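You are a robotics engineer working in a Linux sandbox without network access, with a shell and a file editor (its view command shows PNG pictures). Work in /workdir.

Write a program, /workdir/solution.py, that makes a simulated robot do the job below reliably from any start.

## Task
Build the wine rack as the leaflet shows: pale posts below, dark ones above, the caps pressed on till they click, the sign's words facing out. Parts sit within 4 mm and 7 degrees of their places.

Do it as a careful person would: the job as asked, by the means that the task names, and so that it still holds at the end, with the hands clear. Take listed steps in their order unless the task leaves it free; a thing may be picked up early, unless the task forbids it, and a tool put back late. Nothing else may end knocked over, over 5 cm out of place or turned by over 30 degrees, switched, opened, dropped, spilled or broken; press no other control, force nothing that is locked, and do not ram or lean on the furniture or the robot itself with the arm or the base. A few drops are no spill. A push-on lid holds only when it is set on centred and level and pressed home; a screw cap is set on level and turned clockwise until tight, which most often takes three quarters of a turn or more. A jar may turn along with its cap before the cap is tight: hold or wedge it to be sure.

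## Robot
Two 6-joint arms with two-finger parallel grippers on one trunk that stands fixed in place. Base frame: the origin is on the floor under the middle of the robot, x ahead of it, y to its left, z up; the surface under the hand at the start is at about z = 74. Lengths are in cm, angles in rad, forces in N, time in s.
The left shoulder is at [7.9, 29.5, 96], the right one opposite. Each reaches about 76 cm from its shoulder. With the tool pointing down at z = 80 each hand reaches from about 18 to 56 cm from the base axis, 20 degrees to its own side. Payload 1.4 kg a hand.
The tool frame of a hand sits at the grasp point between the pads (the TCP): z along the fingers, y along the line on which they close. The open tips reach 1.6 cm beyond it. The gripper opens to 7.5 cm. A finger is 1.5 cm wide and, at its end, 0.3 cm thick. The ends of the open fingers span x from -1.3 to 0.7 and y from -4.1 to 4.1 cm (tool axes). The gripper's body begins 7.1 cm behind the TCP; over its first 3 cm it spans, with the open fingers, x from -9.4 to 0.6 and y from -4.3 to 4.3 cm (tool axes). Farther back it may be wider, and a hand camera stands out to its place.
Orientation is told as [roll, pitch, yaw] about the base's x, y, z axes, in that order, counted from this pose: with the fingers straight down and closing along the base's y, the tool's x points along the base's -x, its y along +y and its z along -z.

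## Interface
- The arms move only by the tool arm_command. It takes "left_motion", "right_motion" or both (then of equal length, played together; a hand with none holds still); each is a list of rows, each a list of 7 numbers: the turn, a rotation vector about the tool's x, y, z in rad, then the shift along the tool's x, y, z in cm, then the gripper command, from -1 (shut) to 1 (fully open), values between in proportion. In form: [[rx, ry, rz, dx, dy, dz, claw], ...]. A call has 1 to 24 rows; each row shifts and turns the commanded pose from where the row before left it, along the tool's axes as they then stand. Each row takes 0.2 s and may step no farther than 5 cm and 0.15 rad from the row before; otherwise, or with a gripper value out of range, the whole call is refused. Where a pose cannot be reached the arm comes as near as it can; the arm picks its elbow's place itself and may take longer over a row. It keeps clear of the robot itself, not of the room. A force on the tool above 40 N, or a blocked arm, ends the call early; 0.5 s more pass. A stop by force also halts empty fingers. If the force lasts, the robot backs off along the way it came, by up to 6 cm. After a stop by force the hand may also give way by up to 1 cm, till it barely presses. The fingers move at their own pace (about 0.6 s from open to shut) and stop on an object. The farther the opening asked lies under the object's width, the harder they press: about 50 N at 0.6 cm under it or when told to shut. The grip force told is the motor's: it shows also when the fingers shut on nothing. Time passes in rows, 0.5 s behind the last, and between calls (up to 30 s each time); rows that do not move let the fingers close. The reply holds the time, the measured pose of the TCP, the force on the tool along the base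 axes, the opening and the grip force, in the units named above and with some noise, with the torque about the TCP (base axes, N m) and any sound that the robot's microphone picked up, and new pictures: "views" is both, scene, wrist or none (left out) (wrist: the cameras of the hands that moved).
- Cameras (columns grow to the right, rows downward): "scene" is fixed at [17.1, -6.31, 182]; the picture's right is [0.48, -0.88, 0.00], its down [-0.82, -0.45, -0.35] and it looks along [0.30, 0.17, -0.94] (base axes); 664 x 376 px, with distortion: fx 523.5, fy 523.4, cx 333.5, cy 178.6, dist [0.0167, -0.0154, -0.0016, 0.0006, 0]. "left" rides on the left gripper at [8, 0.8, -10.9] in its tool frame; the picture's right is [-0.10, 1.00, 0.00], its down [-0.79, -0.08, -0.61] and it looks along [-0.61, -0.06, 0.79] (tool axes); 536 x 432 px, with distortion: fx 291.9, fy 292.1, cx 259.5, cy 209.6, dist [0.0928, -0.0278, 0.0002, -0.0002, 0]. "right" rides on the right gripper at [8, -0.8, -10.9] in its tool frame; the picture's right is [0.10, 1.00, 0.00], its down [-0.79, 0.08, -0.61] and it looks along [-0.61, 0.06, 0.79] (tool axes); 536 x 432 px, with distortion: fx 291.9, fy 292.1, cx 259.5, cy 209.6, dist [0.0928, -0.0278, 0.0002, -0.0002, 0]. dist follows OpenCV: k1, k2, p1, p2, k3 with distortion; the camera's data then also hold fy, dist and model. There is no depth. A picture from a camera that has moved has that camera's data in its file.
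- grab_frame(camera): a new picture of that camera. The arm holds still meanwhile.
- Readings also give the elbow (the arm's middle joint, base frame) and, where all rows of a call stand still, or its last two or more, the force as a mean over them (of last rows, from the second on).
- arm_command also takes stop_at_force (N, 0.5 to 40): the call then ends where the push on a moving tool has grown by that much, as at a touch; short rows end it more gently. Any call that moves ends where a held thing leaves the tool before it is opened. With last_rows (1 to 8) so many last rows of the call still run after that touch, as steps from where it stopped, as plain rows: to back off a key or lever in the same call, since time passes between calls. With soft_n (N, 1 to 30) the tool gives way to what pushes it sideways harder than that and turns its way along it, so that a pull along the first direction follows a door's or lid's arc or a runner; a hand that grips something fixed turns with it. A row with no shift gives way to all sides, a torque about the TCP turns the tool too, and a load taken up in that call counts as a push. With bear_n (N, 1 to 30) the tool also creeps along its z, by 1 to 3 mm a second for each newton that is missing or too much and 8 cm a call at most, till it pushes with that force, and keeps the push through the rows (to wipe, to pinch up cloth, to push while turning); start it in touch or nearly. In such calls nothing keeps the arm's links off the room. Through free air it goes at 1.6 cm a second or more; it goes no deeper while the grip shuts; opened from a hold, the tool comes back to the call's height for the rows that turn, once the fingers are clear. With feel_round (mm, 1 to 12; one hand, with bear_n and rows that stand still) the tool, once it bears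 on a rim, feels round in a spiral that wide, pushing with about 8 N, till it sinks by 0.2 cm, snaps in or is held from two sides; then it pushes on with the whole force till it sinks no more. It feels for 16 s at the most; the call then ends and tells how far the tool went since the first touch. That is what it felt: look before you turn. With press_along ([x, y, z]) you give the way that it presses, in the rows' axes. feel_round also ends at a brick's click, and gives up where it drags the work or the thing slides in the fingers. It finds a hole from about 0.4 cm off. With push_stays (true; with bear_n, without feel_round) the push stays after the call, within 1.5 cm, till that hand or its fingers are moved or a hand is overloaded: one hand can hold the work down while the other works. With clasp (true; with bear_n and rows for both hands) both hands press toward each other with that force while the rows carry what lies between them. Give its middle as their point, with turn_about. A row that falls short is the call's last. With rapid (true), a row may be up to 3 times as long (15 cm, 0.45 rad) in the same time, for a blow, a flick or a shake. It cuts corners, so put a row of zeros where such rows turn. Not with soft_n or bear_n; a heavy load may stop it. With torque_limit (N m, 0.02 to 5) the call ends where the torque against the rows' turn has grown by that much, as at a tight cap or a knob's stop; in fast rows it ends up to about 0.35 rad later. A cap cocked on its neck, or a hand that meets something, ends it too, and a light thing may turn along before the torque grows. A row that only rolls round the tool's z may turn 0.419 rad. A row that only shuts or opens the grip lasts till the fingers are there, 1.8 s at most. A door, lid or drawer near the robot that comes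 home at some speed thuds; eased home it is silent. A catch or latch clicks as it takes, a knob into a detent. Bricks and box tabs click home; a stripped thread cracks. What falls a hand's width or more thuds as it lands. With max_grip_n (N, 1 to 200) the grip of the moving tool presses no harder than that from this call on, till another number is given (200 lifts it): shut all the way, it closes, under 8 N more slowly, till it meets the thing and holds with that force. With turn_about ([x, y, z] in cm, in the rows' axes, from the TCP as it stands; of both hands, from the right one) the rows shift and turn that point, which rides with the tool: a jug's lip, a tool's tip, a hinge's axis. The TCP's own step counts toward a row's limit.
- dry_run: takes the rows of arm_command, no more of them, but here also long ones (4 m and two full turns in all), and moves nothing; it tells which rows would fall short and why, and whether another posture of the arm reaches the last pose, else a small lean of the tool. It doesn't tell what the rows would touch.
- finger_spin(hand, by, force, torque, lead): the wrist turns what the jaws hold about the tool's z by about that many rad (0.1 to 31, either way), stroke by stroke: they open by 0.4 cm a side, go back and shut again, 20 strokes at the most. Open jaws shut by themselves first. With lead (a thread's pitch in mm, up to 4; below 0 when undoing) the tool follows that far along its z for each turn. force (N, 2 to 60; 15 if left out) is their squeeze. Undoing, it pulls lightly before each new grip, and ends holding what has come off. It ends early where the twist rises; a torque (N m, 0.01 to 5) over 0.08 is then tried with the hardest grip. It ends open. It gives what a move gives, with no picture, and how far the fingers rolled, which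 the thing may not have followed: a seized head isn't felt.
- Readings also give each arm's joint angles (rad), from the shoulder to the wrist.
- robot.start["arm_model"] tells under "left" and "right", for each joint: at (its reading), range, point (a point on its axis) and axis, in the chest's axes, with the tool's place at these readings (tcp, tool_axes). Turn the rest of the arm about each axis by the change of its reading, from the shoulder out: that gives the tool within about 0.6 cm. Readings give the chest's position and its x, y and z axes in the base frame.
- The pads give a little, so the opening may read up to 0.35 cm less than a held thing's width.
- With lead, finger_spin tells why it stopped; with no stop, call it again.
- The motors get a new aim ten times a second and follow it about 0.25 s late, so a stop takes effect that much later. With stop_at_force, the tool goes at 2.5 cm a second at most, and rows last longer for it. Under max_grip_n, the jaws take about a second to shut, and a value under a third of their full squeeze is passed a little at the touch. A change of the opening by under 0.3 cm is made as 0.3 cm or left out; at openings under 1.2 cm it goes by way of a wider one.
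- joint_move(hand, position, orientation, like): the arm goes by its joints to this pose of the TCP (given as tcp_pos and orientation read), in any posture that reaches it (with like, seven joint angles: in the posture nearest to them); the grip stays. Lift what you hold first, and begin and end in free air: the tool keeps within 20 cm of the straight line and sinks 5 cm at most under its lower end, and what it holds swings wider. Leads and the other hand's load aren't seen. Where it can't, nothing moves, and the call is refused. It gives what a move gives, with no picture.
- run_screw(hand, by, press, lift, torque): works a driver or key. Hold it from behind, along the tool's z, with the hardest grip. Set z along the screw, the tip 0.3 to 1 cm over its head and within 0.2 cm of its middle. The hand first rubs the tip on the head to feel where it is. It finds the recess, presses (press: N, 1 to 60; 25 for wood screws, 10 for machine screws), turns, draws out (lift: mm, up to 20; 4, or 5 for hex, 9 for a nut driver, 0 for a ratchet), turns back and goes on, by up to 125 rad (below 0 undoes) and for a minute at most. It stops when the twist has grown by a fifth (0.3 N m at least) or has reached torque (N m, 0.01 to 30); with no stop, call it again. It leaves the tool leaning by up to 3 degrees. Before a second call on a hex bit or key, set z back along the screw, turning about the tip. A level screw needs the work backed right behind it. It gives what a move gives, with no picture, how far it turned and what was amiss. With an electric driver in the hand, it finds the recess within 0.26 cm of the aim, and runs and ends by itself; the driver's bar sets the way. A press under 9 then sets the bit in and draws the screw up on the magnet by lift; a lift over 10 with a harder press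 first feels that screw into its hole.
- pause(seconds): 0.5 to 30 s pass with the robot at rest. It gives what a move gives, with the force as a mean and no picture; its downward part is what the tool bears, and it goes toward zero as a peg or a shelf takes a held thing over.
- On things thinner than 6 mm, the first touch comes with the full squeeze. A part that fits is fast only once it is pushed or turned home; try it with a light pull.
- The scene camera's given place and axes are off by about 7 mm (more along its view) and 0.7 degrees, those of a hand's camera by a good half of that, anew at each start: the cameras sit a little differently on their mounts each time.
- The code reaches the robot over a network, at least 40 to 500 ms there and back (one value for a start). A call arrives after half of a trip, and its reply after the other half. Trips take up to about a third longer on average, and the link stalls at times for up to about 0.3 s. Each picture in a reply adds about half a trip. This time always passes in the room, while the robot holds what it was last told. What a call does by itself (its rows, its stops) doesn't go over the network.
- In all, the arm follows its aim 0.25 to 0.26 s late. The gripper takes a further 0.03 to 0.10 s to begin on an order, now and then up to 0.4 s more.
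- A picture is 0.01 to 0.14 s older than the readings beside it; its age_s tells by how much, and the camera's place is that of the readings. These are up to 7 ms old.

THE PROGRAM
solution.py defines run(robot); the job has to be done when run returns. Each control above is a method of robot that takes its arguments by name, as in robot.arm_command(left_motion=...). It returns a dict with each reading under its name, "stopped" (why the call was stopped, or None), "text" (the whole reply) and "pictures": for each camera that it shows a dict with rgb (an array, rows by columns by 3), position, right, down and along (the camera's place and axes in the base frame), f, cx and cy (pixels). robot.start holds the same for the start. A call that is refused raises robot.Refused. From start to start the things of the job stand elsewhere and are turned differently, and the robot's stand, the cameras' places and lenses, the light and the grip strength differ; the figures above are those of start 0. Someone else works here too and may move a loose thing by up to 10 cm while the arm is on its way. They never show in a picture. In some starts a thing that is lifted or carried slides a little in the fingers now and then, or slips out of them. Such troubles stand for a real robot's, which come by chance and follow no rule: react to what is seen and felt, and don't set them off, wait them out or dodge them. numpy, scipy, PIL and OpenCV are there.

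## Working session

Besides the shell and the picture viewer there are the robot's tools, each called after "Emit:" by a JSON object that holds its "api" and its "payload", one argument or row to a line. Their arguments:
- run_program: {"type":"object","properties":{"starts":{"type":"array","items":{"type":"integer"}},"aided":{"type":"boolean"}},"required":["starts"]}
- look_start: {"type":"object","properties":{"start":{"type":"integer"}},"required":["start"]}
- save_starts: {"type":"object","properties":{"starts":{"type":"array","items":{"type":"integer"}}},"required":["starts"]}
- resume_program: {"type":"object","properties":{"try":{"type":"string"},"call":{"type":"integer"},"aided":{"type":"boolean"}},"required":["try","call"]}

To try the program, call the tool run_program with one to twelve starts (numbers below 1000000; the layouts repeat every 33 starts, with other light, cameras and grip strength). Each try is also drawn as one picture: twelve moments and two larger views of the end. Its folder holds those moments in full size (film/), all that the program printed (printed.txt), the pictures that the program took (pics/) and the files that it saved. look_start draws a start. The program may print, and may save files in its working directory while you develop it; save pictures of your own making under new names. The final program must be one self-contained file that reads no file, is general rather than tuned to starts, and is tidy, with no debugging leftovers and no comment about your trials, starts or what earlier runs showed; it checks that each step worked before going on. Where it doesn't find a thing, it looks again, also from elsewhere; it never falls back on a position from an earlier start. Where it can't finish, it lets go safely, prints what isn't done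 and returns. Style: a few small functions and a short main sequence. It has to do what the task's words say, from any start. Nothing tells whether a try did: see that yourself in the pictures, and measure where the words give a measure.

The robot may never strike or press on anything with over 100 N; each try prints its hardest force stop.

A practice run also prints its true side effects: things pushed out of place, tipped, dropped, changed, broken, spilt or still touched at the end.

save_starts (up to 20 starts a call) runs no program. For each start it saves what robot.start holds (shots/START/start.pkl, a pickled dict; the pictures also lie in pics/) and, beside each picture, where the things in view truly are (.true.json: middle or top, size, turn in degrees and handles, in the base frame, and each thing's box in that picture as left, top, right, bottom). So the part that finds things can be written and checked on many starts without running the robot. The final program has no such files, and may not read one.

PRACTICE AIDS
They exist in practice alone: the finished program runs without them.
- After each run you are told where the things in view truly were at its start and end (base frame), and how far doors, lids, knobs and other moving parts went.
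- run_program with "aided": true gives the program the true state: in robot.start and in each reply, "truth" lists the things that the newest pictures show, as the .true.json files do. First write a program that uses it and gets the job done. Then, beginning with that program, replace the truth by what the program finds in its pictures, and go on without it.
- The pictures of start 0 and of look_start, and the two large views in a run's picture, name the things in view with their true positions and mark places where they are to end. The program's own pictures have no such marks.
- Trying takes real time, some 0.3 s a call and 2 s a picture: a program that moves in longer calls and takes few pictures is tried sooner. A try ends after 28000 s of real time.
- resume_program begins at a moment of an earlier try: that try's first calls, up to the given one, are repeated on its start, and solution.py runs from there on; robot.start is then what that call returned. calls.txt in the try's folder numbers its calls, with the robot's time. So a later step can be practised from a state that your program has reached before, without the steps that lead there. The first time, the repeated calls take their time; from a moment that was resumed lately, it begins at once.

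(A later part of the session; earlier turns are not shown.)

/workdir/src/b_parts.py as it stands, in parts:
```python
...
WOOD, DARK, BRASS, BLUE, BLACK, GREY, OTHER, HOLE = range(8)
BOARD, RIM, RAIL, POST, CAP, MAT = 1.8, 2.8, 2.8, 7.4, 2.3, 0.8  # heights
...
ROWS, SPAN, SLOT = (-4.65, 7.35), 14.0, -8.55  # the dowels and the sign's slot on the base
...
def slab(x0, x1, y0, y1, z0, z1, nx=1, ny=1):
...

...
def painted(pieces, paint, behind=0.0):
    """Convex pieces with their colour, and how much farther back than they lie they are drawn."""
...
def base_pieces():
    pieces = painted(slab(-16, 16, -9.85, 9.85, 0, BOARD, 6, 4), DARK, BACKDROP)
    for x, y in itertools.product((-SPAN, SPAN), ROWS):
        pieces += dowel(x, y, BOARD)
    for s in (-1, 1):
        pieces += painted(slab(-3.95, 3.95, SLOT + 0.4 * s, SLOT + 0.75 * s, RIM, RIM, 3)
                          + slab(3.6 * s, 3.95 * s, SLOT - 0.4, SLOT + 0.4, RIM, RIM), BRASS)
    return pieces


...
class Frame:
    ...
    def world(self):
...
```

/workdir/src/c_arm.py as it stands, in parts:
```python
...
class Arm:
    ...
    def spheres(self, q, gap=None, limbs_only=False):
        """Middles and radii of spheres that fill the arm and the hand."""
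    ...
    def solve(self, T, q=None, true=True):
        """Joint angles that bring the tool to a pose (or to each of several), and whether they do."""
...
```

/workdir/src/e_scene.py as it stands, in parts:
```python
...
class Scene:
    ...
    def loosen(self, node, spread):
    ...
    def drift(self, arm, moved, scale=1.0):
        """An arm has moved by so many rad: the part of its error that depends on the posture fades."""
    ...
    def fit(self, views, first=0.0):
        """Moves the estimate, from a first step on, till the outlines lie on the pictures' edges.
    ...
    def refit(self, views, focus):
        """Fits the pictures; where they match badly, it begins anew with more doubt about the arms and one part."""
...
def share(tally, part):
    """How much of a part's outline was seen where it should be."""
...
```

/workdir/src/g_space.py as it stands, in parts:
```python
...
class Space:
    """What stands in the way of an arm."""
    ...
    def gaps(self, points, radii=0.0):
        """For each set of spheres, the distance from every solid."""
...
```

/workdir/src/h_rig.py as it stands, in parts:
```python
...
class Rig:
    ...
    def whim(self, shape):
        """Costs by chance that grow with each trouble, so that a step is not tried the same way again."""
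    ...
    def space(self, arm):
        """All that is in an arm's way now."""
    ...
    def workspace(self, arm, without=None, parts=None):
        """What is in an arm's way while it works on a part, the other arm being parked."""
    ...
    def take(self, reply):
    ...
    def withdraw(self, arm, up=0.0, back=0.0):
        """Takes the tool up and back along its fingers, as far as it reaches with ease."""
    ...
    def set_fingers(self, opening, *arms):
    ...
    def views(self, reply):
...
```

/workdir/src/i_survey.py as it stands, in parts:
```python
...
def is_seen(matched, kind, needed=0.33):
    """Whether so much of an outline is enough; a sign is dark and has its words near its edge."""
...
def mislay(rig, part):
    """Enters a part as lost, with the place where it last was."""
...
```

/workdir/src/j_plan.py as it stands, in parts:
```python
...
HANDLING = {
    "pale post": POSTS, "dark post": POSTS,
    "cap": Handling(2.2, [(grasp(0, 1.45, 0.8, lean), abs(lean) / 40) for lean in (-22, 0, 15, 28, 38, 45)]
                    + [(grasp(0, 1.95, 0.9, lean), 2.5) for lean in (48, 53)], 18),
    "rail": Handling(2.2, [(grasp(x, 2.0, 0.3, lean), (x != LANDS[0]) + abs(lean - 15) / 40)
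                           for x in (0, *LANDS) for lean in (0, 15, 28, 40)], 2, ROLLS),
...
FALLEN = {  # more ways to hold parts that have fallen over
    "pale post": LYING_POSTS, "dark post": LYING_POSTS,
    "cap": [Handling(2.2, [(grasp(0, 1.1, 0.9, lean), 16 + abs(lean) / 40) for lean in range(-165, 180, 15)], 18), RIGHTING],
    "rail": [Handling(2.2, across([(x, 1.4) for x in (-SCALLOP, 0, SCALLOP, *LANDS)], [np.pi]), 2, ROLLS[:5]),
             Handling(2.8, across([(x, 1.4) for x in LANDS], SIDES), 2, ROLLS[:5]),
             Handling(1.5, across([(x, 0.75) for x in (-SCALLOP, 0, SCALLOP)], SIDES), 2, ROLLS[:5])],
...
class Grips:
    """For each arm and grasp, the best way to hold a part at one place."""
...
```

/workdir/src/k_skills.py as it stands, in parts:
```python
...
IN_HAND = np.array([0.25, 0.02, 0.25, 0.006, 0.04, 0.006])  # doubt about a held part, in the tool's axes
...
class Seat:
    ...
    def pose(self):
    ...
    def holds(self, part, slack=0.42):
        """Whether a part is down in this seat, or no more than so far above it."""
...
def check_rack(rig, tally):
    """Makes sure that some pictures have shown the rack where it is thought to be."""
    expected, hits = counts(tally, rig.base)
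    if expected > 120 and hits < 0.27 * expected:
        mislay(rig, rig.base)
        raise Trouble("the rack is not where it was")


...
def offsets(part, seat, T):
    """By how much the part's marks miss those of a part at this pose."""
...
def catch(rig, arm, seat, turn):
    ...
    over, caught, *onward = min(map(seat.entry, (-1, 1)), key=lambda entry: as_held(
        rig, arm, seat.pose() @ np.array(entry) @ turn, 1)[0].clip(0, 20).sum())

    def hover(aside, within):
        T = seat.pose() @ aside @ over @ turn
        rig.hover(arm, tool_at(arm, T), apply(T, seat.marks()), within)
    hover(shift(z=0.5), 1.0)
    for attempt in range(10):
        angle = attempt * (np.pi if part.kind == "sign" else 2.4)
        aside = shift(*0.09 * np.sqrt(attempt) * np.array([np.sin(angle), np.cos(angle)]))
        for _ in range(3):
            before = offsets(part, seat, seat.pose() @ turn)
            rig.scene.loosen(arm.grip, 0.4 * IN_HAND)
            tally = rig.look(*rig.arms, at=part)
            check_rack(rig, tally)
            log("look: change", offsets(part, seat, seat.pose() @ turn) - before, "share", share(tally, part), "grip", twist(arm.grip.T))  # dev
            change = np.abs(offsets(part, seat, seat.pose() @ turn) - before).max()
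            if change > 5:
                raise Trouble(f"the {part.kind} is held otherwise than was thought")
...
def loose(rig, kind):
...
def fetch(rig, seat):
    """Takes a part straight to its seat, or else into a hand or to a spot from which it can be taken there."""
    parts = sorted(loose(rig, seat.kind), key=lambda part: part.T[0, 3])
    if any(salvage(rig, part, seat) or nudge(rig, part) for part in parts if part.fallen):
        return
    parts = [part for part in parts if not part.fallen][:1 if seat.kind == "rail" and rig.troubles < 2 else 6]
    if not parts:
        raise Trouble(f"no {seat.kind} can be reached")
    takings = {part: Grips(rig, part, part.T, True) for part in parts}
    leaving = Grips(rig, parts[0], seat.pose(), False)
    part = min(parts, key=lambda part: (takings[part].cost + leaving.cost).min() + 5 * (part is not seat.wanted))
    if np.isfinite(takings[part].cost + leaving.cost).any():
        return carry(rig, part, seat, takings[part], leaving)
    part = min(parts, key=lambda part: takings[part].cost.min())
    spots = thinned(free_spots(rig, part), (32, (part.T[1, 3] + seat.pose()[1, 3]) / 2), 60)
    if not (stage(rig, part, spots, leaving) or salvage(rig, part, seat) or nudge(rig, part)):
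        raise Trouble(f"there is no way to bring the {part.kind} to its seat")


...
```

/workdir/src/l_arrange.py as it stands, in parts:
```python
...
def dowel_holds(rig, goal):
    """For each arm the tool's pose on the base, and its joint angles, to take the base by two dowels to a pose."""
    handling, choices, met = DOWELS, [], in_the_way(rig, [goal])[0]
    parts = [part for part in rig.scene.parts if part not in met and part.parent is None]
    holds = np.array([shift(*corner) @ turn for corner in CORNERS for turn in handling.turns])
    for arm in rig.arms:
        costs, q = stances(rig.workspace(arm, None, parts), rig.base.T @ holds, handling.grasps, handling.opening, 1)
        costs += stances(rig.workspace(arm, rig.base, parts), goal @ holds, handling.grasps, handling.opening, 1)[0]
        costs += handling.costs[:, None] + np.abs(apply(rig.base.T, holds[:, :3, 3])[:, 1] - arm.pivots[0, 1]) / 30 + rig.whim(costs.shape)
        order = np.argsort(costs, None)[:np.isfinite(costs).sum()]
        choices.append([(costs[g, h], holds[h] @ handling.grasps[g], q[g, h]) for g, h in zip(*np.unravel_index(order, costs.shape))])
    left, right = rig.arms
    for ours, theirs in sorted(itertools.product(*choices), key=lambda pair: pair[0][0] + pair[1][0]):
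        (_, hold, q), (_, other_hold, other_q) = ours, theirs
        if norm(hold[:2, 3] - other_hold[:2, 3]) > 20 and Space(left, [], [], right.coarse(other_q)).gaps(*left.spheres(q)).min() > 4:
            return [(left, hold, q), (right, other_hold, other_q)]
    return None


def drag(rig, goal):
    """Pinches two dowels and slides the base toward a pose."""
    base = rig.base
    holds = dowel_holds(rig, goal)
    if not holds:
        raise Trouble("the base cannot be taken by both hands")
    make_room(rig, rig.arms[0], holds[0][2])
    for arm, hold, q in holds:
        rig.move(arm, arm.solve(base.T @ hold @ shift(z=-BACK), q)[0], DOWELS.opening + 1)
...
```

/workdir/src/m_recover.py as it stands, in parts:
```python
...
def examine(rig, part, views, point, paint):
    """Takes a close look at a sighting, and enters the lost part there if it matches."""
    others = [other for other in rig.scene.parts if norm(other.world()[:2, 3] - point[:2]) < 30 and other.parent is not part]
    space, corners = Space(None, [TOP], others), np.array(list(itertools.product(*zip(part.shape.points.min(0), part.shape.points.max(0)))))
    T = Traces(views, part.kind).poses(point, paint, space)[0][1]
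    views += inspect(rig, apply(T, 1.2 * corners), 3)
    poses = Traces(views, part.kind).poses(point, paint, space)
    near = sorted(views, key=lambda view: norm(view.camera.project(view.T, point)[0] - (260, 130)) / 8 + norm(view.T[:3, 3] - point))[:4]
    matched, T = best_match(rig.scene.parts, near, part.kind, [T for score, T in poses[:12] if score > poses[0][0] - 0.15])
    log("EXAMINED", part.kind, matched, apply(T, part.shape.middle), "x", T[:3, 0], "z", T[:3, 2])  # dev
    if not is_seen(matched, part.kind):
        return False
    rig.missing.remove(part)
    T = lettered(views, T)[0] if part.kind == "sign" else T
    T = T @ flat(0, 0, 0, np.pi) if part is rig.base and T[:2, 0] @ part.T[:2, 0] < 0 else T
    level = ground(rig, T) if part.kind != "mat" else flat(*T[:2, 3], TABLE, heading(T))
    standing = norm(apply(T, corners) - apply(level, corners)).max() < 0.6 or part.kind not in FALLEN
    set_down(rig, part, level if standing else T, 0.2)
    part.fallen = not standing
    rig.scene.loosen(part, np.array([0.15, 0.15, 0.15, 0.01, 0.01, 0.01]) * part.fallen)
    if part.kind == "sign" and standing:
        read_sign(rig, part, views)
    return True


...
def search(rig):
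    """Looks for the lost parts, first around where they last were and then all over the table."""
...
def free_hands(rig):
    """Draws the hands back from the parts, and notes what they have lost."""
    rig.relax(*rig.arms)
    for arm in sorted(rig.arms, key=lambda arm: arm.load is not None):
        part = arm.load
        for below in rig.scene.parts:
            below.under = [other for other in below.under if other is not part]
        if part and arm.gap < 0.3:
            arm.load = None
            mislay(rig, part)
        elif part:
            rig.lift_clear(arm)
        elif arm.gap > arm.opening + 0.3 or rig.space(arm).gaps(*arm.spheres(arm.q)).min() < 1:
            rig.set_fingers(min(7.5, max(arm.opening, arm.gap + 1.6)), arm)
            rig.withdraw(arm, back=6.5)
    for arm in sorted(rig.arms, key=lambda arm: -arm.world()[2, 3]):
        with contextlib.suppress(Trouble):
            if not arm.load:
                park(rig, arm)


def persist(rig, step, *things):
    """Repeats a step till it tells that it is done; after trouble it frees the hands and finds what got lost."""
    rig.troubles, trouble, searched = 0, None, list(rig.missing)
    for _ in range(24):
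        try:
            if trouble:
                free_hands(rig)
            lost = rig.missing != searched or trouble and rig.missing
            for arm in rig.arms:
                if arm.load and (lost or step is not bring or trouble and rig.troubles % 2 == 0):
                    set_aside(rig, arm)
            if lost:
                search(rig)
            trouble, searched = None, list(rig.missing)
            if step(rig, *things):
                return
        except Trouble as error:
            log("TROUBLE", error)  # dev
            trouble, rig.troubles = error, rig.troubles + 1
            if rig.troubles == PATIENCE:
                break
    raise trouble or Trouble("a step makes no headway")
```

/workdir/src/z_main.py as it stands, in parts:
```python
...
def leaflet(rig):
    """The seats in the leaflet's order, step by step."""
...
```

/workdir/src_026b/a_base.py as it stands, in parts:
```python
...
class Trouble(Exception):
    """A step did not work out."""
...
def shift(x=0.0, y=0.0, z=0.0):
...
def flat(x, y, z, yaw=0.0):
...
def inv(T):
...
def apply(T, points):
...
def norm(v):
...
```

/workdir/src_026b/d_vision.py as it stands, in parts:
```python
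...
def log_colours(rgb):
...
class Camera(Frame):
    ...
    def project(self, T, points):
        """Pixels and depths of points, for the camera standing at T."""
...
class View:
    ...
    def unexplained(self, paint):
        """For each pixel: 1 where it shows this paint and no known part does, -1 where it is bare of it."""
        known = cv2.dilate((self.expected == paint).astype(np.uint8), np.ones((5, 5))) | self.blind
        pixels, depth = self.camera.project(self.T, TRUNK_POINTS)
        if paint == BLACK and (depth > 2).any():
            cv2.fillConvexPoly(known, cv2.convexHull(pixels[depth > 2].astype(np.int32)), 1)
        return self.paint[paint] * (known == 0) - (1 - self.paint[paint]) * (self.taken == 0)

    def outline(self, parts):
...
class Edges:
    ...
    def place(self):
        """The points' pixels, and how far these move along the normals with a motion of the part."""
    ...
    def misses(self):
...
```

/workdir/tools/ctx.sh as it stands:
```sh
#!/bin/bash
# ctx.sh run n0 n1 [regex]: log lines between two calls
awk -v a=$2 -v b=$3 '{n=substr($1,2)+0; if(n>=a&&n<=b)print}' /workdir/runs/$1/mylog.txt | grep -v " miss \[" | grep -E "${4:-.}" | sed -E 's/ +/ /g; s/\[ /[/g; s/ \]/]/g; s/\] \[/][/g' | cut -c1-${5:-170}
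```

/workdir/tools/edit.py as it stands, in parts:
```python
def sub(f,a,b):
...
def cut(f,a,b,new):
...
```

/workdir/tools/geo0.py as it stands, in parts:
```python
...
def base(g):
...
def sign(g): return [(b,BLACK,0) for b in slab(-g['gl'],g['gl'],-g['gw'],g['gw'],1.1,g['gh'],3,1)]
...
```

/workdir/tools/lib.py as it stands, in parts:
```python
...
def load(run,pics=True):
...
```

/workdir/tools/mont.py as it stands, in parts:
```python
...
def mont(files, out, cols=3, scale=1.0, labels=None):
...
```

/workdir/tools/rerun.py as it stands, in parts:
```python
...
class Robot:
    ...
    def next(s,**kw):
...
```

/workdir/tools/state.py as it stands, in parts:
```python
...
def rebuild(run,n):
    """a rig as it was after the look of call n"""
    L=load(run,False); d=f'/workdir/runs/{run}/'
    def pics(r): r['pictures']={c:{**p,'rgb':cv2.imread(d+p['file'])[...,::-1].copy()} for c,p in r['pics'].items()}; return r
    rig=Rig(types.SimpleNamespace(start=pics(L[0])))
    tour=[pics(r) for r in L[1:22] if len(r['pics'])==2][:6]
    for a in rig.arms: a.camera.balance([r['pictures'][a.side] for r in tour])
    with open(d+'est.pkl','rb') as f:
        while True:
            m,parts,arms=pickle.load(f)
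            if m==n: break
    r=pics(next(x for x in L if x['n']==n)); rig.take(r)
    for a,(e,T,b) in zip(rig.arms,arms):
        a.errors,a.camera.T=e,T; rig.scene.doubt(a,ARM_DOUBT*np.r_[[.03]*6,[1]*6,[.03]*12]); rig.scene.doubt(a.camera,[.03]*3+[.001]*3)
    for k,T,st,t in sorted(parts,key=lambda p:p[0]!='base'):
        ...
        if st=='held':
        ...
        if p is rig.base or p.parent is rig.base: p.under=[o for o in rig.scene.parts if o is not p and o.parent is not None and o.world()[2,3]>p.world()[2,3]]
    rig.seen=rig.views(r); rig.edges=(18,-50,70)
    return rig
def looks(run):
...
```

View /workdir/view/a.png

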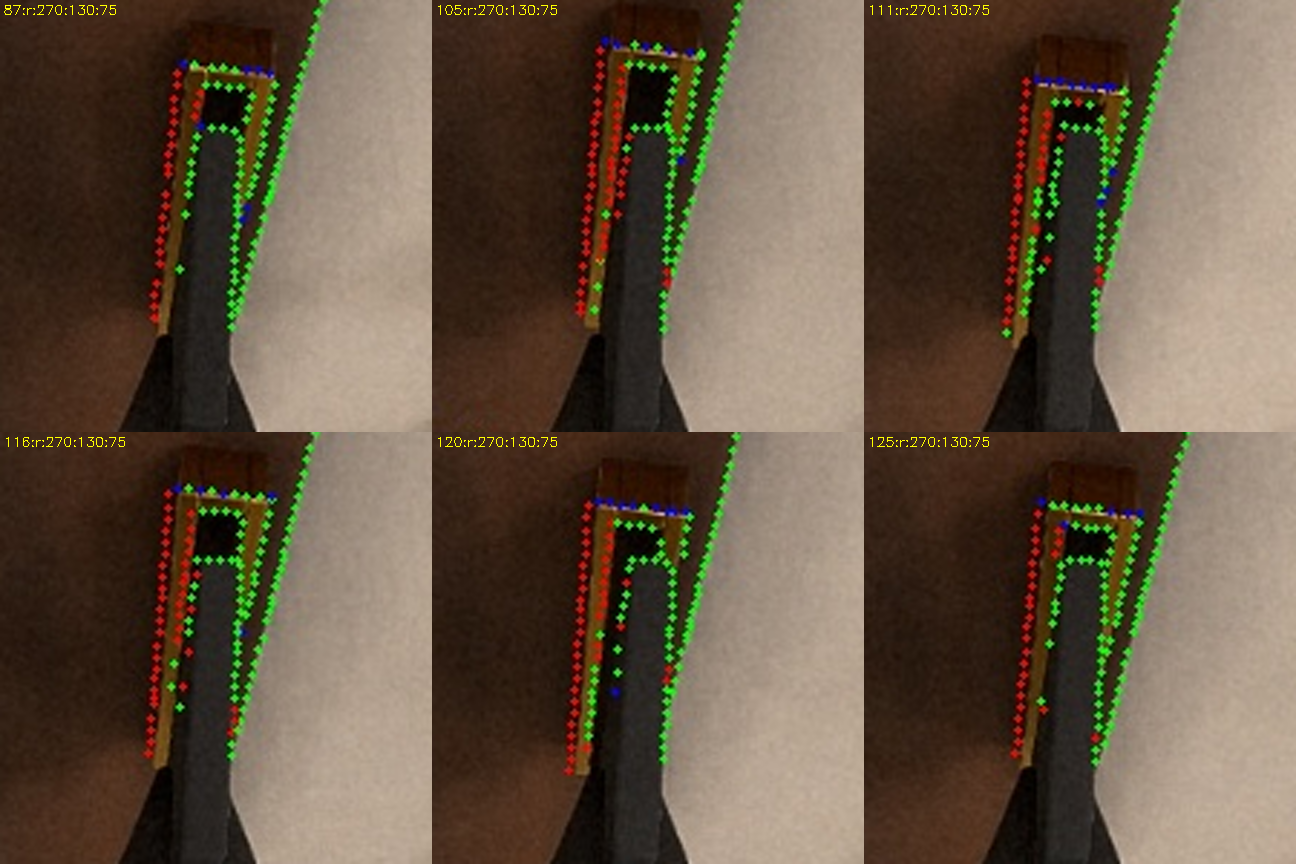

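```bash
cd /workdir; cat > tools/t36.py <<'E'
import sys,re; sys.path.insert(0,'/workdir/tools')
from lib import *
ys=[]; 
for run in sorted(glob.glob('/workdir/runs/0[23]*')):
    run=os.path.basename(run)
    if run<'025': continue
    try: L=load(run,False)
    except Exception: continue
    seen=set()
    for d in L:
        t={t['name']:t for t in d.get('truth') or []}
        if 'rack base' in t and 'slate sign' in t and abs(t['slate sign']['centre'][2]-77.9)<.06:
            b,s=t['rack base'],t['slate sign']; B=flat(*b['centre'][:2],0,np.radians(b['yaw'])); p=apply(inv(B),np.array(s['centre']))[:2]
            if abs(p[1]+8.5)<.5: seen.add(tuple(p.round(2)))
    pr=[]
    for line in open(f'/workdir/runs/{run}/mylog.txt'):
        m=re.search(r'PROBE sign (\d+) \[\[([^\]]*)\].*\[([^\]]*)\]$',line)
        if m: pr.append((float(m[3].split()[1]),float(m[2].split()[2])<.55))
    if seen: ys.append(np.mean(list(seen),0))
    print(run,np.mean(list(seen),0) if seen else '',' '.join(f"{a:g}{'*' if ok else ''}" for a,ok in pr))
print(np.mean(ys,0),np.std(ys,0),len(ys))
E
python3 tools/t36.py
```

```text
025_start0 [-0.08 -8.58] 0 0 -0.07 0.08 -0.02 -0.08*
025_start19 [-0.1  -8.66] 0 0 -0.07 0.08*
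025_start4 [ 0.   -8.55] 0*
025_start6 [ 0.04 -8.54] 0*
026_start17 [ 0.18 -8.55] 0 0 -0.07*
026_start20 [ 0.02 -8.51] 0*
026_start28 [ 0.13 -8.5 ] 0 0 -0.07 0.08*
026_start31 [ 0.16 -8.58] 0*
027_start34 [-0.07 -8.62] 0*
027_start46 [-0.04 -8.52] 0 0 -0.07 0.08 -0.02 -0.08 0.15 -0.15 0.06 0.08 0*
027_start50 [ 0.13 -8.56] 0 0* 0*
027_start57 [ 0.   -8.61] 0*
028_start35 [-0.16 -8.53] 0 -0.09*
028_start38 [-0.12 -8.48] 0 -0.09*
028_start40 [-0.19 -8.51] 0*
028_start49 [ 0.01 -8.52] 0*
029_start38 [-0.17 -8.48] 0 -0.09*
029_start41 [ 0.06 -8.49] 0*
029_start44 [-0.02 -8.64] 0*
029_start45 [ 0.05 -8.56] 0 -0.09* 0 -0.09* 0 -0.09*
029_start47 [-0.02 -8.59] 0* 0*
029_start48 [ 0.1  -8.59] 0*
029_start49 [ 0.01 -8.53] 0 -0.09 0.13*
029_start51 [ 0.03 -8.52] 0*
030_start36 [ 0.05 -8.62] 0* 0* 0* 0* 0* 0*
030_start42 [-0.1 -8.6] 0* 0* 0* 0 -0.09 0.13 -0.16 0.18 -0.2 0.22 -0.24 0.25 -0.27
030_start43 [ 0.07 -8.51] 0*
030_start48  
[-0.   -8.55] [0.1  0.05] 27
```

```bash
cd /workdir; grep -H EXAMINED runs/02[1-9]*/mylog.txt runs/030*/mylog.txt | sed -E 's/ +/ /g; s/\[ /[/g; s/ \]/]/g; s|runs/||; s|/mylog.txt||; s/ x \[.*z / /; s/EXAMINED //; s/ [0-9]+s\]/]/' | awk '{k=$2" "$3} {print}' | grep -v "cap 0.[6-9]" | grep -v "rail 0.[6-9]" | grep -v "post 0.[6-9]" | cut -c1-100; cat > tools/t37.py <<'E'
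import sys; sys.path.insert(0,'/workdir/tools')
from state import *
run='030_start42'
n=[e[0] for e in looks(run) if 185<e[0]<195][0]; print(n)
rig=rebuild(run,n); rig.steps=leaflet(rig); sign=loose(rig,'sign')[0]; sign.fallen=True
print(sign.T, [p.T[:3,3] for p in rig.scene.parts if p.kind=='stand'])
seat=rig.steps[0][0]
for h in [HANDLING['sign']]+FALLEN['sign']:
    print(Grips(rig,sign,sign.T,True,handling=h).cost); print(Grips(rig,sign,seat.pose(),False,handling=h).cost)
E
cd tools; python3 t37.py
```

```text
025_start0:[393] dark post 0.21 [74.64 10.52 76.97] [0.16 0.98 0.14]
025_start0:[399] dark post 0.16 [68.56 11.23 79.78] [-0.14 0.97 -0.19]
026_start17:[43] sign 0.18 [16.81 1.33 83.74] [-0.05 -0. 1.]
026_start17:[49] sign 0.04 [15.69 0.73 84.8] [0.75 -0.66 0.04]
026_start17:[59] sign 0.74 [32.15 -12.57 76.06] [-0.01 0. 1.]
026_start17:[190] pale post 0.47 [43.66 -9.3 76.23] [-0.18 0.92 0.34]
026_start17:[209] pale post 0.49 [43.5 -8.66 76.52] [-0.19 0.91 0.36]
027_start34:[29] cap 0.52 [48.26 -29.81 75.99] [-0.28 -0.16 0.95]
028_start35:[225] pale post 0.34 [44.61 -13.57 76.03] [0.03 1. 0.01]
028_start35:[232] dark post 0.00 [18.05 -28.51 78.45] [-0.29 -0.94 -0.17]
028_start35:[238] dark post 0.00 [14.21 -37.02 77.99] [0.52 0.83 0.21]
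028_start35:[248] dark post 0.19 [71.14 14.1 75.89] [-0.71 -0.69 0.1]
028_start35:[254] dark post 0.20 [68.77 9.01 77.19] [-0.79 -0.48 0.39]
028_start35:[264] dark post 0.25 [64.84 10.14 78.53] [-0.04 1. 0.06]
028_start40:[62] sign 0.59 [41.37 -23.92 76.07] [-0.01 0.01 1.]
028_start49:[55] base 0.75 [38.94 6.41 76.94] [0. -0. 1.]
028_start49:[187] pale post 0.40 [53.01 -6.22 75.44] [0.1 -0.99 -0.05]
028_start49:[360] dark post 0.21 [72.65 -6.59 78.66] [0.58 0.8 -0.16]
028_start49:[388] dark post 0.17 [70.57 -7.62 77.9] [-0.46 -0.86 0.21]
028_start49:[394] dark post 0.12 [72.76 -5.92 78.89] [0.91 0.33 -0.25]
030_start42:[185] sign 0.80 [29.87 -25.29 76.12] [-0.19 -0.01 0.98]
030_start42:[207] sign 0.41 [56.54 -27.15 74.54] [-1. 0.03 0.01]
188
[[ -0.01   0.98  -0.18  30.27]
 [ -1.    -0.01  -0.01 -25.24]
 [ -0.01   0.18   0.98  74.05]
 [  0.     0.     0.     1.  ]] [array([ 35.59, -27.7 ,  74.  ])]
[[inf inf inf inf inf inf inf inf inf inf inf inf inf inf inf inf inf inf inf inf inf inf inf inf inf inf inf inf inf inf]
 [inf inf inf inf inf inf inf inf inf inf inf inf inf inf inf inf inf inf inf inf inf inf inf inf inf inf inf inf inf inf]]
[[inf inf inf inf inf inf inf inf inf inf inf inf inf inf inf inf inf inf inf inf inf inf inf inf inf inf inf inf inf inf]
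 [inf inf inf inf inf inf inf inf inf inf inf inf inf inf inf inf inf inf inf inf inf inf inf inf inf inf inf inf inf inf]]
[[inf inf inf inf inf inf inf inf inf inf inf inf inf inf inf inf inf inf inf inf]
 [inf inf inf inf inf inf inf inf inf inf inf inf inf inf inf inf inf inf inf inf]]
[[inf inf inf inf inf inf inf inf inf inf inf inf inf inf inf inf inf inf inf inf]
 [inf inf inf inf inf inf inf inf inf inf inf inf inf inf inf inf inf inf inf inf]]
```

```bash
cd /workdir/tools; sed -i 's/rig.edges=(18,-50,70)/rig.edges=(18,-50,70); rig.fixed=room(rig.edges)/' state.py; python3 t37.py; python3 - <<'E'
import sys; sys.path.insert(0,'/workdir/tools')
from state import *
L=load('030_start42',False)
for d in L[168:200]:
    t=[(t['name'][:9],np.round(t['centre'],2).tolist(),round(t['yaw'],1),t['foot_top_z']) for t in d.get('truth') or [] if t['name'] in('slate sign',)]
    if d['pics'] and t: print(d['n'],t)
E
cd ..; tools/ctx.sh 030_start42 168 186 'match|sight|EXAM|ASIDE' | head -20
```

```text
188
[[ -0.01   0.98  -0.18  30.27]
 [ -1.    -0.01  -0.01 -25.24]
 [ -0.01   0.18   0.98  74.05]
 [  0.     0.     0.     1.  ]] [array([ 35.59, -27.7 ,  74.  ])]
[[  inf   inf   inf   inf   inf   inf  1.     inf  0.95   inf   inf   inf   inf   inf   inf   inf  1.65   inf  0.74   inf   inf   inf   inf   inf   inf   inf   inf
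    inf  1.05   inf]
 [  inf  7.48   inf   inf   inf   inf   inf   inf   inf   inf   inf  9.6    inf   inf   inf   inf   inf   inf   inf   inf   inf 12.93   inf   inf   inf   inf   inf
    inf   inf   inf]]
[[ inf  inf  inf 1.29  inf 1.2   inf 1.66  inf 2.67  inf  inf  inf 1.09  inf 1.05  inf 1.66  inf 3.17  inf 1.81  inf 1.31  inf 1.32  inf 2.15  inf 4.69]
 [ inf  inf  inf  inf  inf  inf  inf 1.52  inf 1.49  inf  inf  inf  inf  inf  inf  inf 1.21  inf 1.27  inf  inf  inf  inf  inf 2.22  inf 1.35  inf 1.41]]
[[inf inf inf inf inf inf inf inf inf inf inf inf inf inf inf inf inf inf inf inf]
 [inf inf inf inf inf inf inf inf inf inf inf inf inf inf inf inf inf inf inf inf]]
[[inf inf inf inf inf inf inf inf inf inf inf inf inf inf inf inf inf inf inf inf]
 [inf inf inf inf inf inf inf inf inf inf inf inf inf inf inf inf inf inf inf inf]]
170 [('slate sig', [29.0, -24.8, 79.2], -89.0, [77.0, 81.3])]
177 [('slate sig', [28.9, -24.8, 76.1], -89.0, [74.0, 78.2])]
179 [('slate sig', [28.9, -24.8, 76.1], -89.0, [74.0, 78.2])]
181 [('slate sig', [28.9, -24.8, 76.1], -89.0, [74.0, 78.2])]
183 [('slate sig', [28.9, -24.8, 76.1], -89.0, [74.0, 78.2])]
185 [('slate sig', [28.9, -24.8, 76.1], -89.0, [74.0, 78.2])]
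188 [('slate sig', [28.9, -24.8, 76.1], -89.0, [74.0, 78.2])]
194 [('slate sig', [31.2, -25.8, 74.5], -92.0, [74.0, 75.0])]
196 [('slate sig', [31.2, -25.8, 74.5], -92.0, [74.0, 75.0])]
198 [('slate sig', [31.2, -25.8, 74.5], -92.0, [74.0, 75.0])]
[168 363s] ASIDE sign [29.4 -25.] tilt 0.00 [0. 0. 1.]
[179 393s] sighting sign [29.6 -24.8 76.4] 0.49
[185 411s] match 128 184 [29.8 -25.3 76.1][-0.01 -1. -0.][-0.15 -0. 0.99]
[185 411s] match 152 186 [29.87 -25.29 76.12][0.01 1. 0.01][-0.19 -0.01 0.98]
[185 411s] match 146 185 [29.88 -25.3 76.12][-0.01 -1. -0.][-0.19 -0. 0.98]
[185 411s] match 128 189 [29.8 -25.31 76.09][0.01 1. 0.][-0.15 0. 0.99]
[185 411s] EXAMINED sign 0.80 [29.87 -25.29 76.12] x [0.01 1. 0.01] z [-0.19 -0.01 0.98]
```

```bash
cd /workdir; tools/ctx.sh 030_start42 186 208 'sight|EXAM|ASIDE|viewp|GONE' | head -20; python3 tools/zoom.py 030_start42 194:r 196:r 198:r 2>/dev/null || ls runs/030_start42/fit19*
```

```text
[192 459s] viewpoint left 7.42 [-105. 12.] 53.00 1.00
[192 459s] viewpoint right 5.20 [-15. 78.] 22.00 0.56
[194 464s] viewpoint left 7.01 [-105. 12.] 36.00 0.89
[194 464s] viewpoint right 8.09 [-60. 50.] 36.00 0.67
[196 471s] viewpoint left 6.02 [-90. 12.] 36.00 0.89
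[196 471s] viewpoint right 4.80 [-15. 78.] 22.00 0.56
[198 475s] viewpoint left 6.61 [-90. 12.] 36.00 0.89
[198 475s] viewpoint right 8.29 [120. 65.] 22.00 0.44
[200 479s] sighting sign [56.8 -24. 74.6] 0.47
[200 479s] viewpoint left 6.31 [-90. 25.] 44.00 1.00
[200 479s] viewpoint right 4.21 [120. 78.] 29.00 1.00
[202 488s] viewpoint left 6.95 [-90. 25.] 44.00 1.00
[202 488s] viewpoint right 6.68 [15. 65.] 29.00 0.88
[204 494s] viewpoint left 7.27 [-90. 25.] 44.00 1.00
[204 494s] viewpoint right 8.61 [-105. 78.] 29.00 1.00
[207 504s] EXAMINED sign 0.41 [56.54 -27.15 74.54] x [-0.03 -1. 0.02] z [-1. 0.03 0.01]
runs/030_start42/fit194_right.jpg
runs/030_start42/fit196_left.jpg
runs/030_start42/fit198_right.jpg
```

```bash
cd /workdir; python3 tools/zoom.py 030_start42 194:r 196:l 198:r 207:r 2>/dev/null || python3 tools/zoom.py 030_start42 194:r 196:l 198:r
```

```text
(no output)
```

View /workdir/view/a.png

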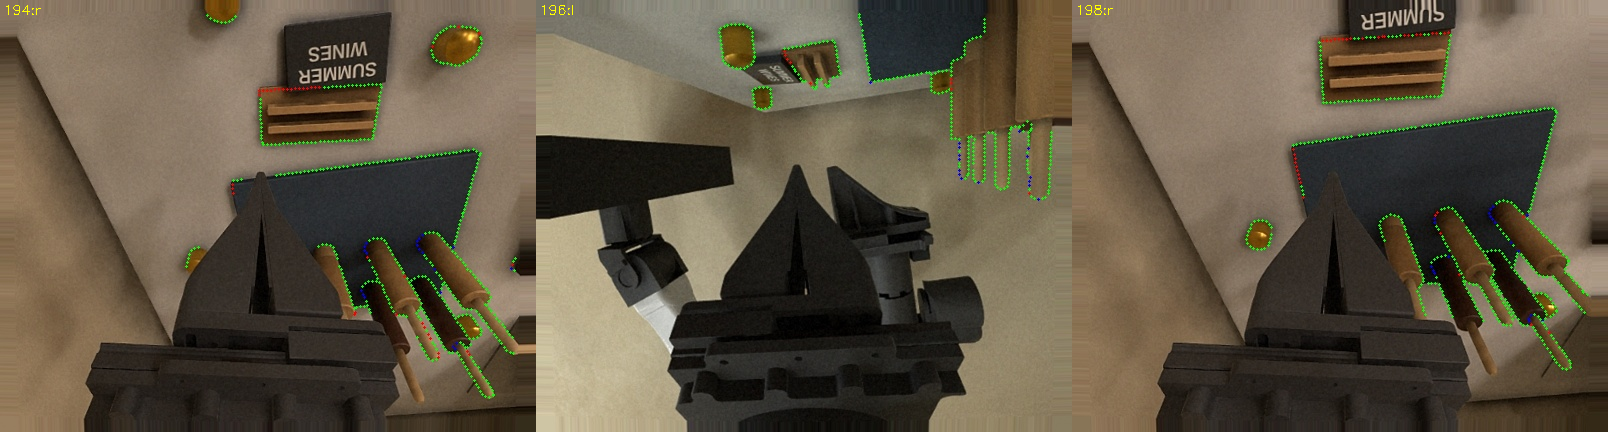

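```bash
cd /workdir; cat > tools/t38.py <<'E'
import sys; sys.path.insert(0,'/workdir/tools')
from state import *
run='030_start42'
print([(n,sum(k=='dark post' for k,*_ in parts)) for n,parts,_ in looks(run)][::6])
print([T[:2,3] for n,parts,_ in looks(run) if n==194 for k,T,*_ in parts if k=='dark post'])
for n,box in ((194,(290,380,20,80)),(196,(215,255,55,80)),(198,(290,375,3,30))):
    rig=rebuild(run,n); v=rig.seen[0]; rig.scene.fit([v]); s=np.s_[box[2]:box[3],box[0]:box[1]]
    print(n,np.median((log_colours(v.rgb)-v.camera.white)[s].reshape(-1,3),0),v.paint[:,s[0],s[1]].mean((1,2)),v.unexplained(BLACK)[s].mean())
E
cd tools; python3 t38.py; grep "found \[(" ../runs/030_start42/mylog.txt | sed -E 's/.*pale post/pale post/; s/[() ]//g' | cut -c1-400
```

```text
[(21, 4), (52, 4), (82, 4), (116, 4), (146, 4), (179, 4), (196, 4), (226, 4)]
[array([ 55.88, -17.85]), array([ 55.71, -23.05]), array([ 55.61, -28.28]), array([ 55.5 , -33.49])]
194 [-0.01  0.   -1.18] [0.   0.01 0.   0.   0.72 0.25 0.01 0.73] 0.44694185
196 [ 0.02 -0.07 -0.89] [0.06 0.07 0.03 0.05 0.36 0.29 0.14 0.43] -0.24207217
198 [-0.02  0.03 -0.76] [0.   0.01 0.   0.01 0.54 0.42 0.02 0.55] -0.02503426
palepost',[50.0,-18.0],0.91,'darkpost',[56.0,-18.0],0.93,'darkpost',[56.0,-23.0],0.86,'darkpost',[56.0,-28.0],0.79,'darkpost',[55.0,-33.0],0.85,'cap',[28.0,-33.0],0.89,'cap',[33.0,-19.0],0.86,'cap',[49.0,-41.0],0.89,'cap',[65.0,-11.0],0.89,'stand',[36.0,-28.0],0.72,'sign',[36.0,-28.0],0.67]
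```

```bash
cd /workdir && cat > /tmp/e.py <<'E'
import sys; sys.path.insert(0,'/workdir/tools')
from edit import *
sub('b_parts.py','''    for s in (-1, 1):
''','''    for s in (-1, 1):
        pieces += painted(slab(-3.95, 3.95, SLOT + 0.4 * s, SLOT + 0.75 * s, BOARD, RIM - 0.05, 3), DARK)
''')
sub('k_skills.py','''        angle = attempt * (np.pi if part.kind == "sign" else 2.4)
        aside = shift(*0.09 * np.sqrt(attempt) * np.array([np.sin(angle), np.cos(angle)]))
''','''        angle, rings = (attempt * np.pi, attempt % 5) if part.kind == "sign" else (attempt * 2.4, attempt)
        aside = shift(*0.09 * np.sqrt(rings) * np.array([np.sin(angle), np.cos(angle)]))
''')
sub('m_recover.py','''                if arm.load and (lost or step is not bring or trouble and rig.troubles % 2 == 0):
''','''                if arm.load and (lost or step is not bring or trouble and rig.troubles % 2 == 0 and arm.load.kind != "sign"):
''')
sub('m_recover.py','''    if not is_seen(matched, part.kind):
''','''    if matched < (0.5 if part.kind == "sign" else 0.33):
''')
sub('m_recover.py','''    standing = norm(apply(T, corners) - apply(level, corners)).max() < 0.6 or part.kind not in FALLEN
''','''    propped = others and Space(None, [], others).gaps(apply(T, part.shape.points)).min() < 0.7
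    standing = norm(apply(T, corners) - apply(level, corners)).max() < (0.6 if propped else 1.2) or part.kind not in FALLEN
''')
sub('d_vision.py','''        if paint == BLACK and (depth > 2).any():
            cv2.fillConvexPoly(known, cv2.convexHull(pixels[depth > 2].astype(np.int32)), 1)
        return self.paint[paint] * (known == 0) - (1 - self.paint[paint]) * (self.taken == 0)
''','''        chance = self.paint[paint]
        if paint == BLACK:  # the sign's words count as black, the trunk doesn't
            chance = cv2.morphologyEx(chance, cv2.MORPH_CLOSE, np.ones((11, 11)))
            if (depth > 2).any():
                cv2.fillConvexPoly(known, cv2.convexHull(pixels[depth > 2].astype(np.int32)), 1)
        return chance * (known == 0) - (1 - chance) * (self.taken == 0)
''')
sub('k_skills.py','''    parts = [part for part in parts if not part.fallen][:1 if seat.kind == "rail" and rig.troubles < 2 else 6]
    if not parts:
        raise Trouble(f"no {seat.kind} can be reached")
''','''    if all(part.fallen for part in parts):
        for part in parts:
            mislay(rig, part)
        raise Trouble(f"no {seat.kind} can be reached")
    parts = [part for part in parts if not part.fallen][:1 if seat.kind == "rail" and rig.troubles < 2 else 6]
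''')
sub('m_recover.py','''        elif arm.gap > arm.opening + 0.3 or rig.space(arm).gaps(*arm.spheres(arm.q)).min() < 1:
            rig.set_fingers(min(7.5, max(arm.opening, arm.gap + 1.6)), arm)
            rig.withdraw(arm, back=6.5)
    for arm in sorted(rig.arms, key=lambda arm: -arm.world()[2, 3]):
''','''        elif arm.gap > arm.opening + 0.3 or rig.workspace(arm).gaps(*arm.spheres(arm.q)).min() < 1 or near_load(rig, arm):
            rig.set_fingers(min(7.5, max(arm.opening, arm.gap + 1.6)), arm)
            with contextlib.suppress(Trouble):
                rig.withdraw(arm, back=6.5)
    for arm in sorted(rig.arms, key=lambda arm: -arm.world()[2, 3] + 20 * rig.whim(None)):
''')
sub('m_recover.py',' or near_load(rig, arm)','')
cut('l_arrange.py','''        order = np.argsort(costs, None)''','''def drag(''','''        g, h = np.unravel_index(np.argsort(costs, None)[:np.isfinite(costs).sum()], costs.shape)
        if not len(g):
            return None
        tools = holds[h] @ handling.grasps[g]
        stops = np.array([rig.base.T, goal])[:, None] @ tools[:, None, None] @ np.array([np.eye(4), shift(z=-6)])
        points, radii = arm.spheres(arm.solve(stops, q[g, h, None, None])[0], limbs_only=True)
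        choices.append(list(zip(costs[g, h], tools, q[g, h], points)))
    for ours, theirs in sorted(itertools.product(*choices), key=lambda pair: pair[0][0] + pair[1][0]):
        (_, hold, q, a), (_, other_hold, other_q, b) = ours, theirs
        if norm(hold[:2, 3] - other_hold[:2, 3]) > 20 and (norm(a[:, :, None, :, None] - b[:, None, :, None]) - radii[:, None] - radii).min() > 4.5:
            return list(zip(rig.arms, (hold, other_hold), (q, other_q)))
    return None


''')
E
python3 /tmp/e.py; cat > tools/t39.py <<'E'
import sys; sys.path.insert(0,'/workdir/tools')
from state import *
import re
for run in sys.argv[1:]:
    ns=[e[0] for e in looks(run)]; L=load(run,False); seen=False
    for line in open(f'/workdir/runs/{run}/mylog.txt'):
        if 'CARRY' in line: seen='CARRY sign' in line
        if seen and 'SEATED?' in line:
            n=int(line[1:].split()[0]); rig=rebuild(run,ns[ns.index(n)-1]); rig.steps=leaflet(rig); seat=rig.steps[0][0]
            r=L[n]; r['pictures']={c:{**p,'rgb':cv2.imread(f'/workdir/runs/{run}/'+p['file'])[...,::-1].copy()} for c,p in r['pics'].items()}
            arm=next(a for a in rig.arms if a.load); rig.take(r); rig.scene.loosen(arm.grip,IN_HAND); rig.scene.drift(arm,1.0)
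            t=rig.scene.refit(rig.views(r),arm.load)
            print(run,n,[x['centre'][2] for x in r['truth'] if x['name']=='slate sign'],offsets(arm.load,seat,seat.pose())[:,2],round(share(t,arm.load),2),len(rig.scene.trials),seat.holds(arm.load))
E
cd tools; export OMP_NUM_THREADS=1; python3 t39.py 030_start42 030_start36 027_start50 030_start43 028_start35 > /tmp/a.txt & python3 t39.py 029_start45 029_start47 029_start48 026_start31 027_start57 026_start17 029_start44 029_start38; wait; cat /tmp/a.txt
```

```text
029_start45 85 [77.9] [-0.17 -0.12] 0.73 1 True
029_start45 112 [77.9] [0.94 0.98] 0.74 2 False
029_start45 137 [77.9] [0.1 0.1] 0.54 2 True
029_start47 60 [78.8] [1.06 1.07] 0.85 1 False
029_start47 71 [77.9] [-0.02  0.02] 0.87 1 True
029_start48 63 [77.9] [0.06 0.12] 0.43 2 True
026_start31 77 [77.9] [-0.14 -0.14] 0.52 2 True
027_start57 149 [77.9] [-0.02 -0.18] 0.68 1 True
026_start17 93 [78.1] [0.28 0.15] 0.74 1 True
029_start44 90 [77.9] [-0.12 -0.08] 0.51 2 True
029_start38 65 [77.9] [0.05 0.2 ] 0.62 2 True
030_start42 63 [77.9] [ 0.08 -0.02] 0.42 2 True
030_start42 79 [77.9] [-0.14 -0.14] 0.65 2 True
030_start42 93 [77.9] [ 0.06 -0.12] 0.55 2 True
030_start36 74 [77.9] [-0.21 -0.2 ] 0.68 1 True
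030_start36 89 [78.9] [0.9  0.87] 0.68 2 False
030_start36 98 [78.9] [0.87 0.86] 0.69 1 False
030_start36 114 [78.8] [0.89 0.83] 0.72 1 False
030_start36 127 [77.9] [-0.22 -0.18] 0.7 1 True
030_start36 143 [78.0] [0.04 0.1 ] 0.41 2 True
027_start50 122 [78.8] [0.98 1.04] 0.91 1 False
027_start50 132 [77.9] [0.04 0.08] 0.83 1 True
030_start43 58 [77.9] [0.09 0.02] 0.55 2 True
028_start35 69 [78.0] [-0.16 -0.11] 0.47 2 True
```

```bash
cd /workdir/tools && cat > t40.py <<'E'
import sys; sys.path.insert(0,'/workdir/tools')
from state import *
ims=[];labs=[]
for a in sys.argv[1:]:
    run,n=a.split(':'); n=int(n)
    ns=[e[0] for e in looks(run)]; L=load(run,False)
    rig=rebuild(run,ns[ns.index(n)-1]); rig.steps=leaflet(rig); seat=rig.steps[0][0]
    r=L[n]; r['pictures']={c:{**p,'rgb':cv2.imread(f'/workdir/runs/{run}/'+p['file'])[...,::-1].copy()} for c,p in r['pics'].items()}
    arm=next(a for a in rig.arms if a.load); rig.take(r); rig.scene.loosen(arm.grip,IN_HAND); rig.scene.drift(arm,1.0)
    views=rig.views(r); t=rig.scene.refit(views,arm.load); t=rig.scene.fit(views)
    for v in sorted(views,key=lambda v:v.camera.parent is arm):
        px,d=v.camera.project(v.T,apply(arm.load.world(),[0,0,2.])); R=int(min(6*292/d,110)); z=160/R
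        im=cv2.resize(np.clip(v.rgb[...,::-1]*1.6,0,255).astype(np.uint8),None,fx=z,fy=z,interpolation=cv2.INTER_CUBIC); e=v.edges
        own=np.array([e.parts[o] is arm.load for o in e.owner])
        for q,m,g in zip(e.place()[0][own],e.misses()[0][own],e.good[own]): cv2.circle(im,tuple(np.round((q+.5)*z-.5).astype(int).tolist()),2,(255,0,0) if not g else (0,255,0) if abs(m)<1.5 else (0,0,255),-1)
        x,y=(px*z).astype(int); ims.append(cv2.copyMakeBorder(im,160,160,160,160,0)[y:y+320,x:x+320]); labs.append(a[-10:]+' %.2f'%offsets(arm.load,seat,seat.pose())[0,2])
mont(ims,'/workdir/view/a.png',4,1,labs)
E
python3 t40.py 030_start42:63 029_start45:112 029_start48:63 028_start35:69 030_start36:89 030_start36:143
```

```text
(no output)
```

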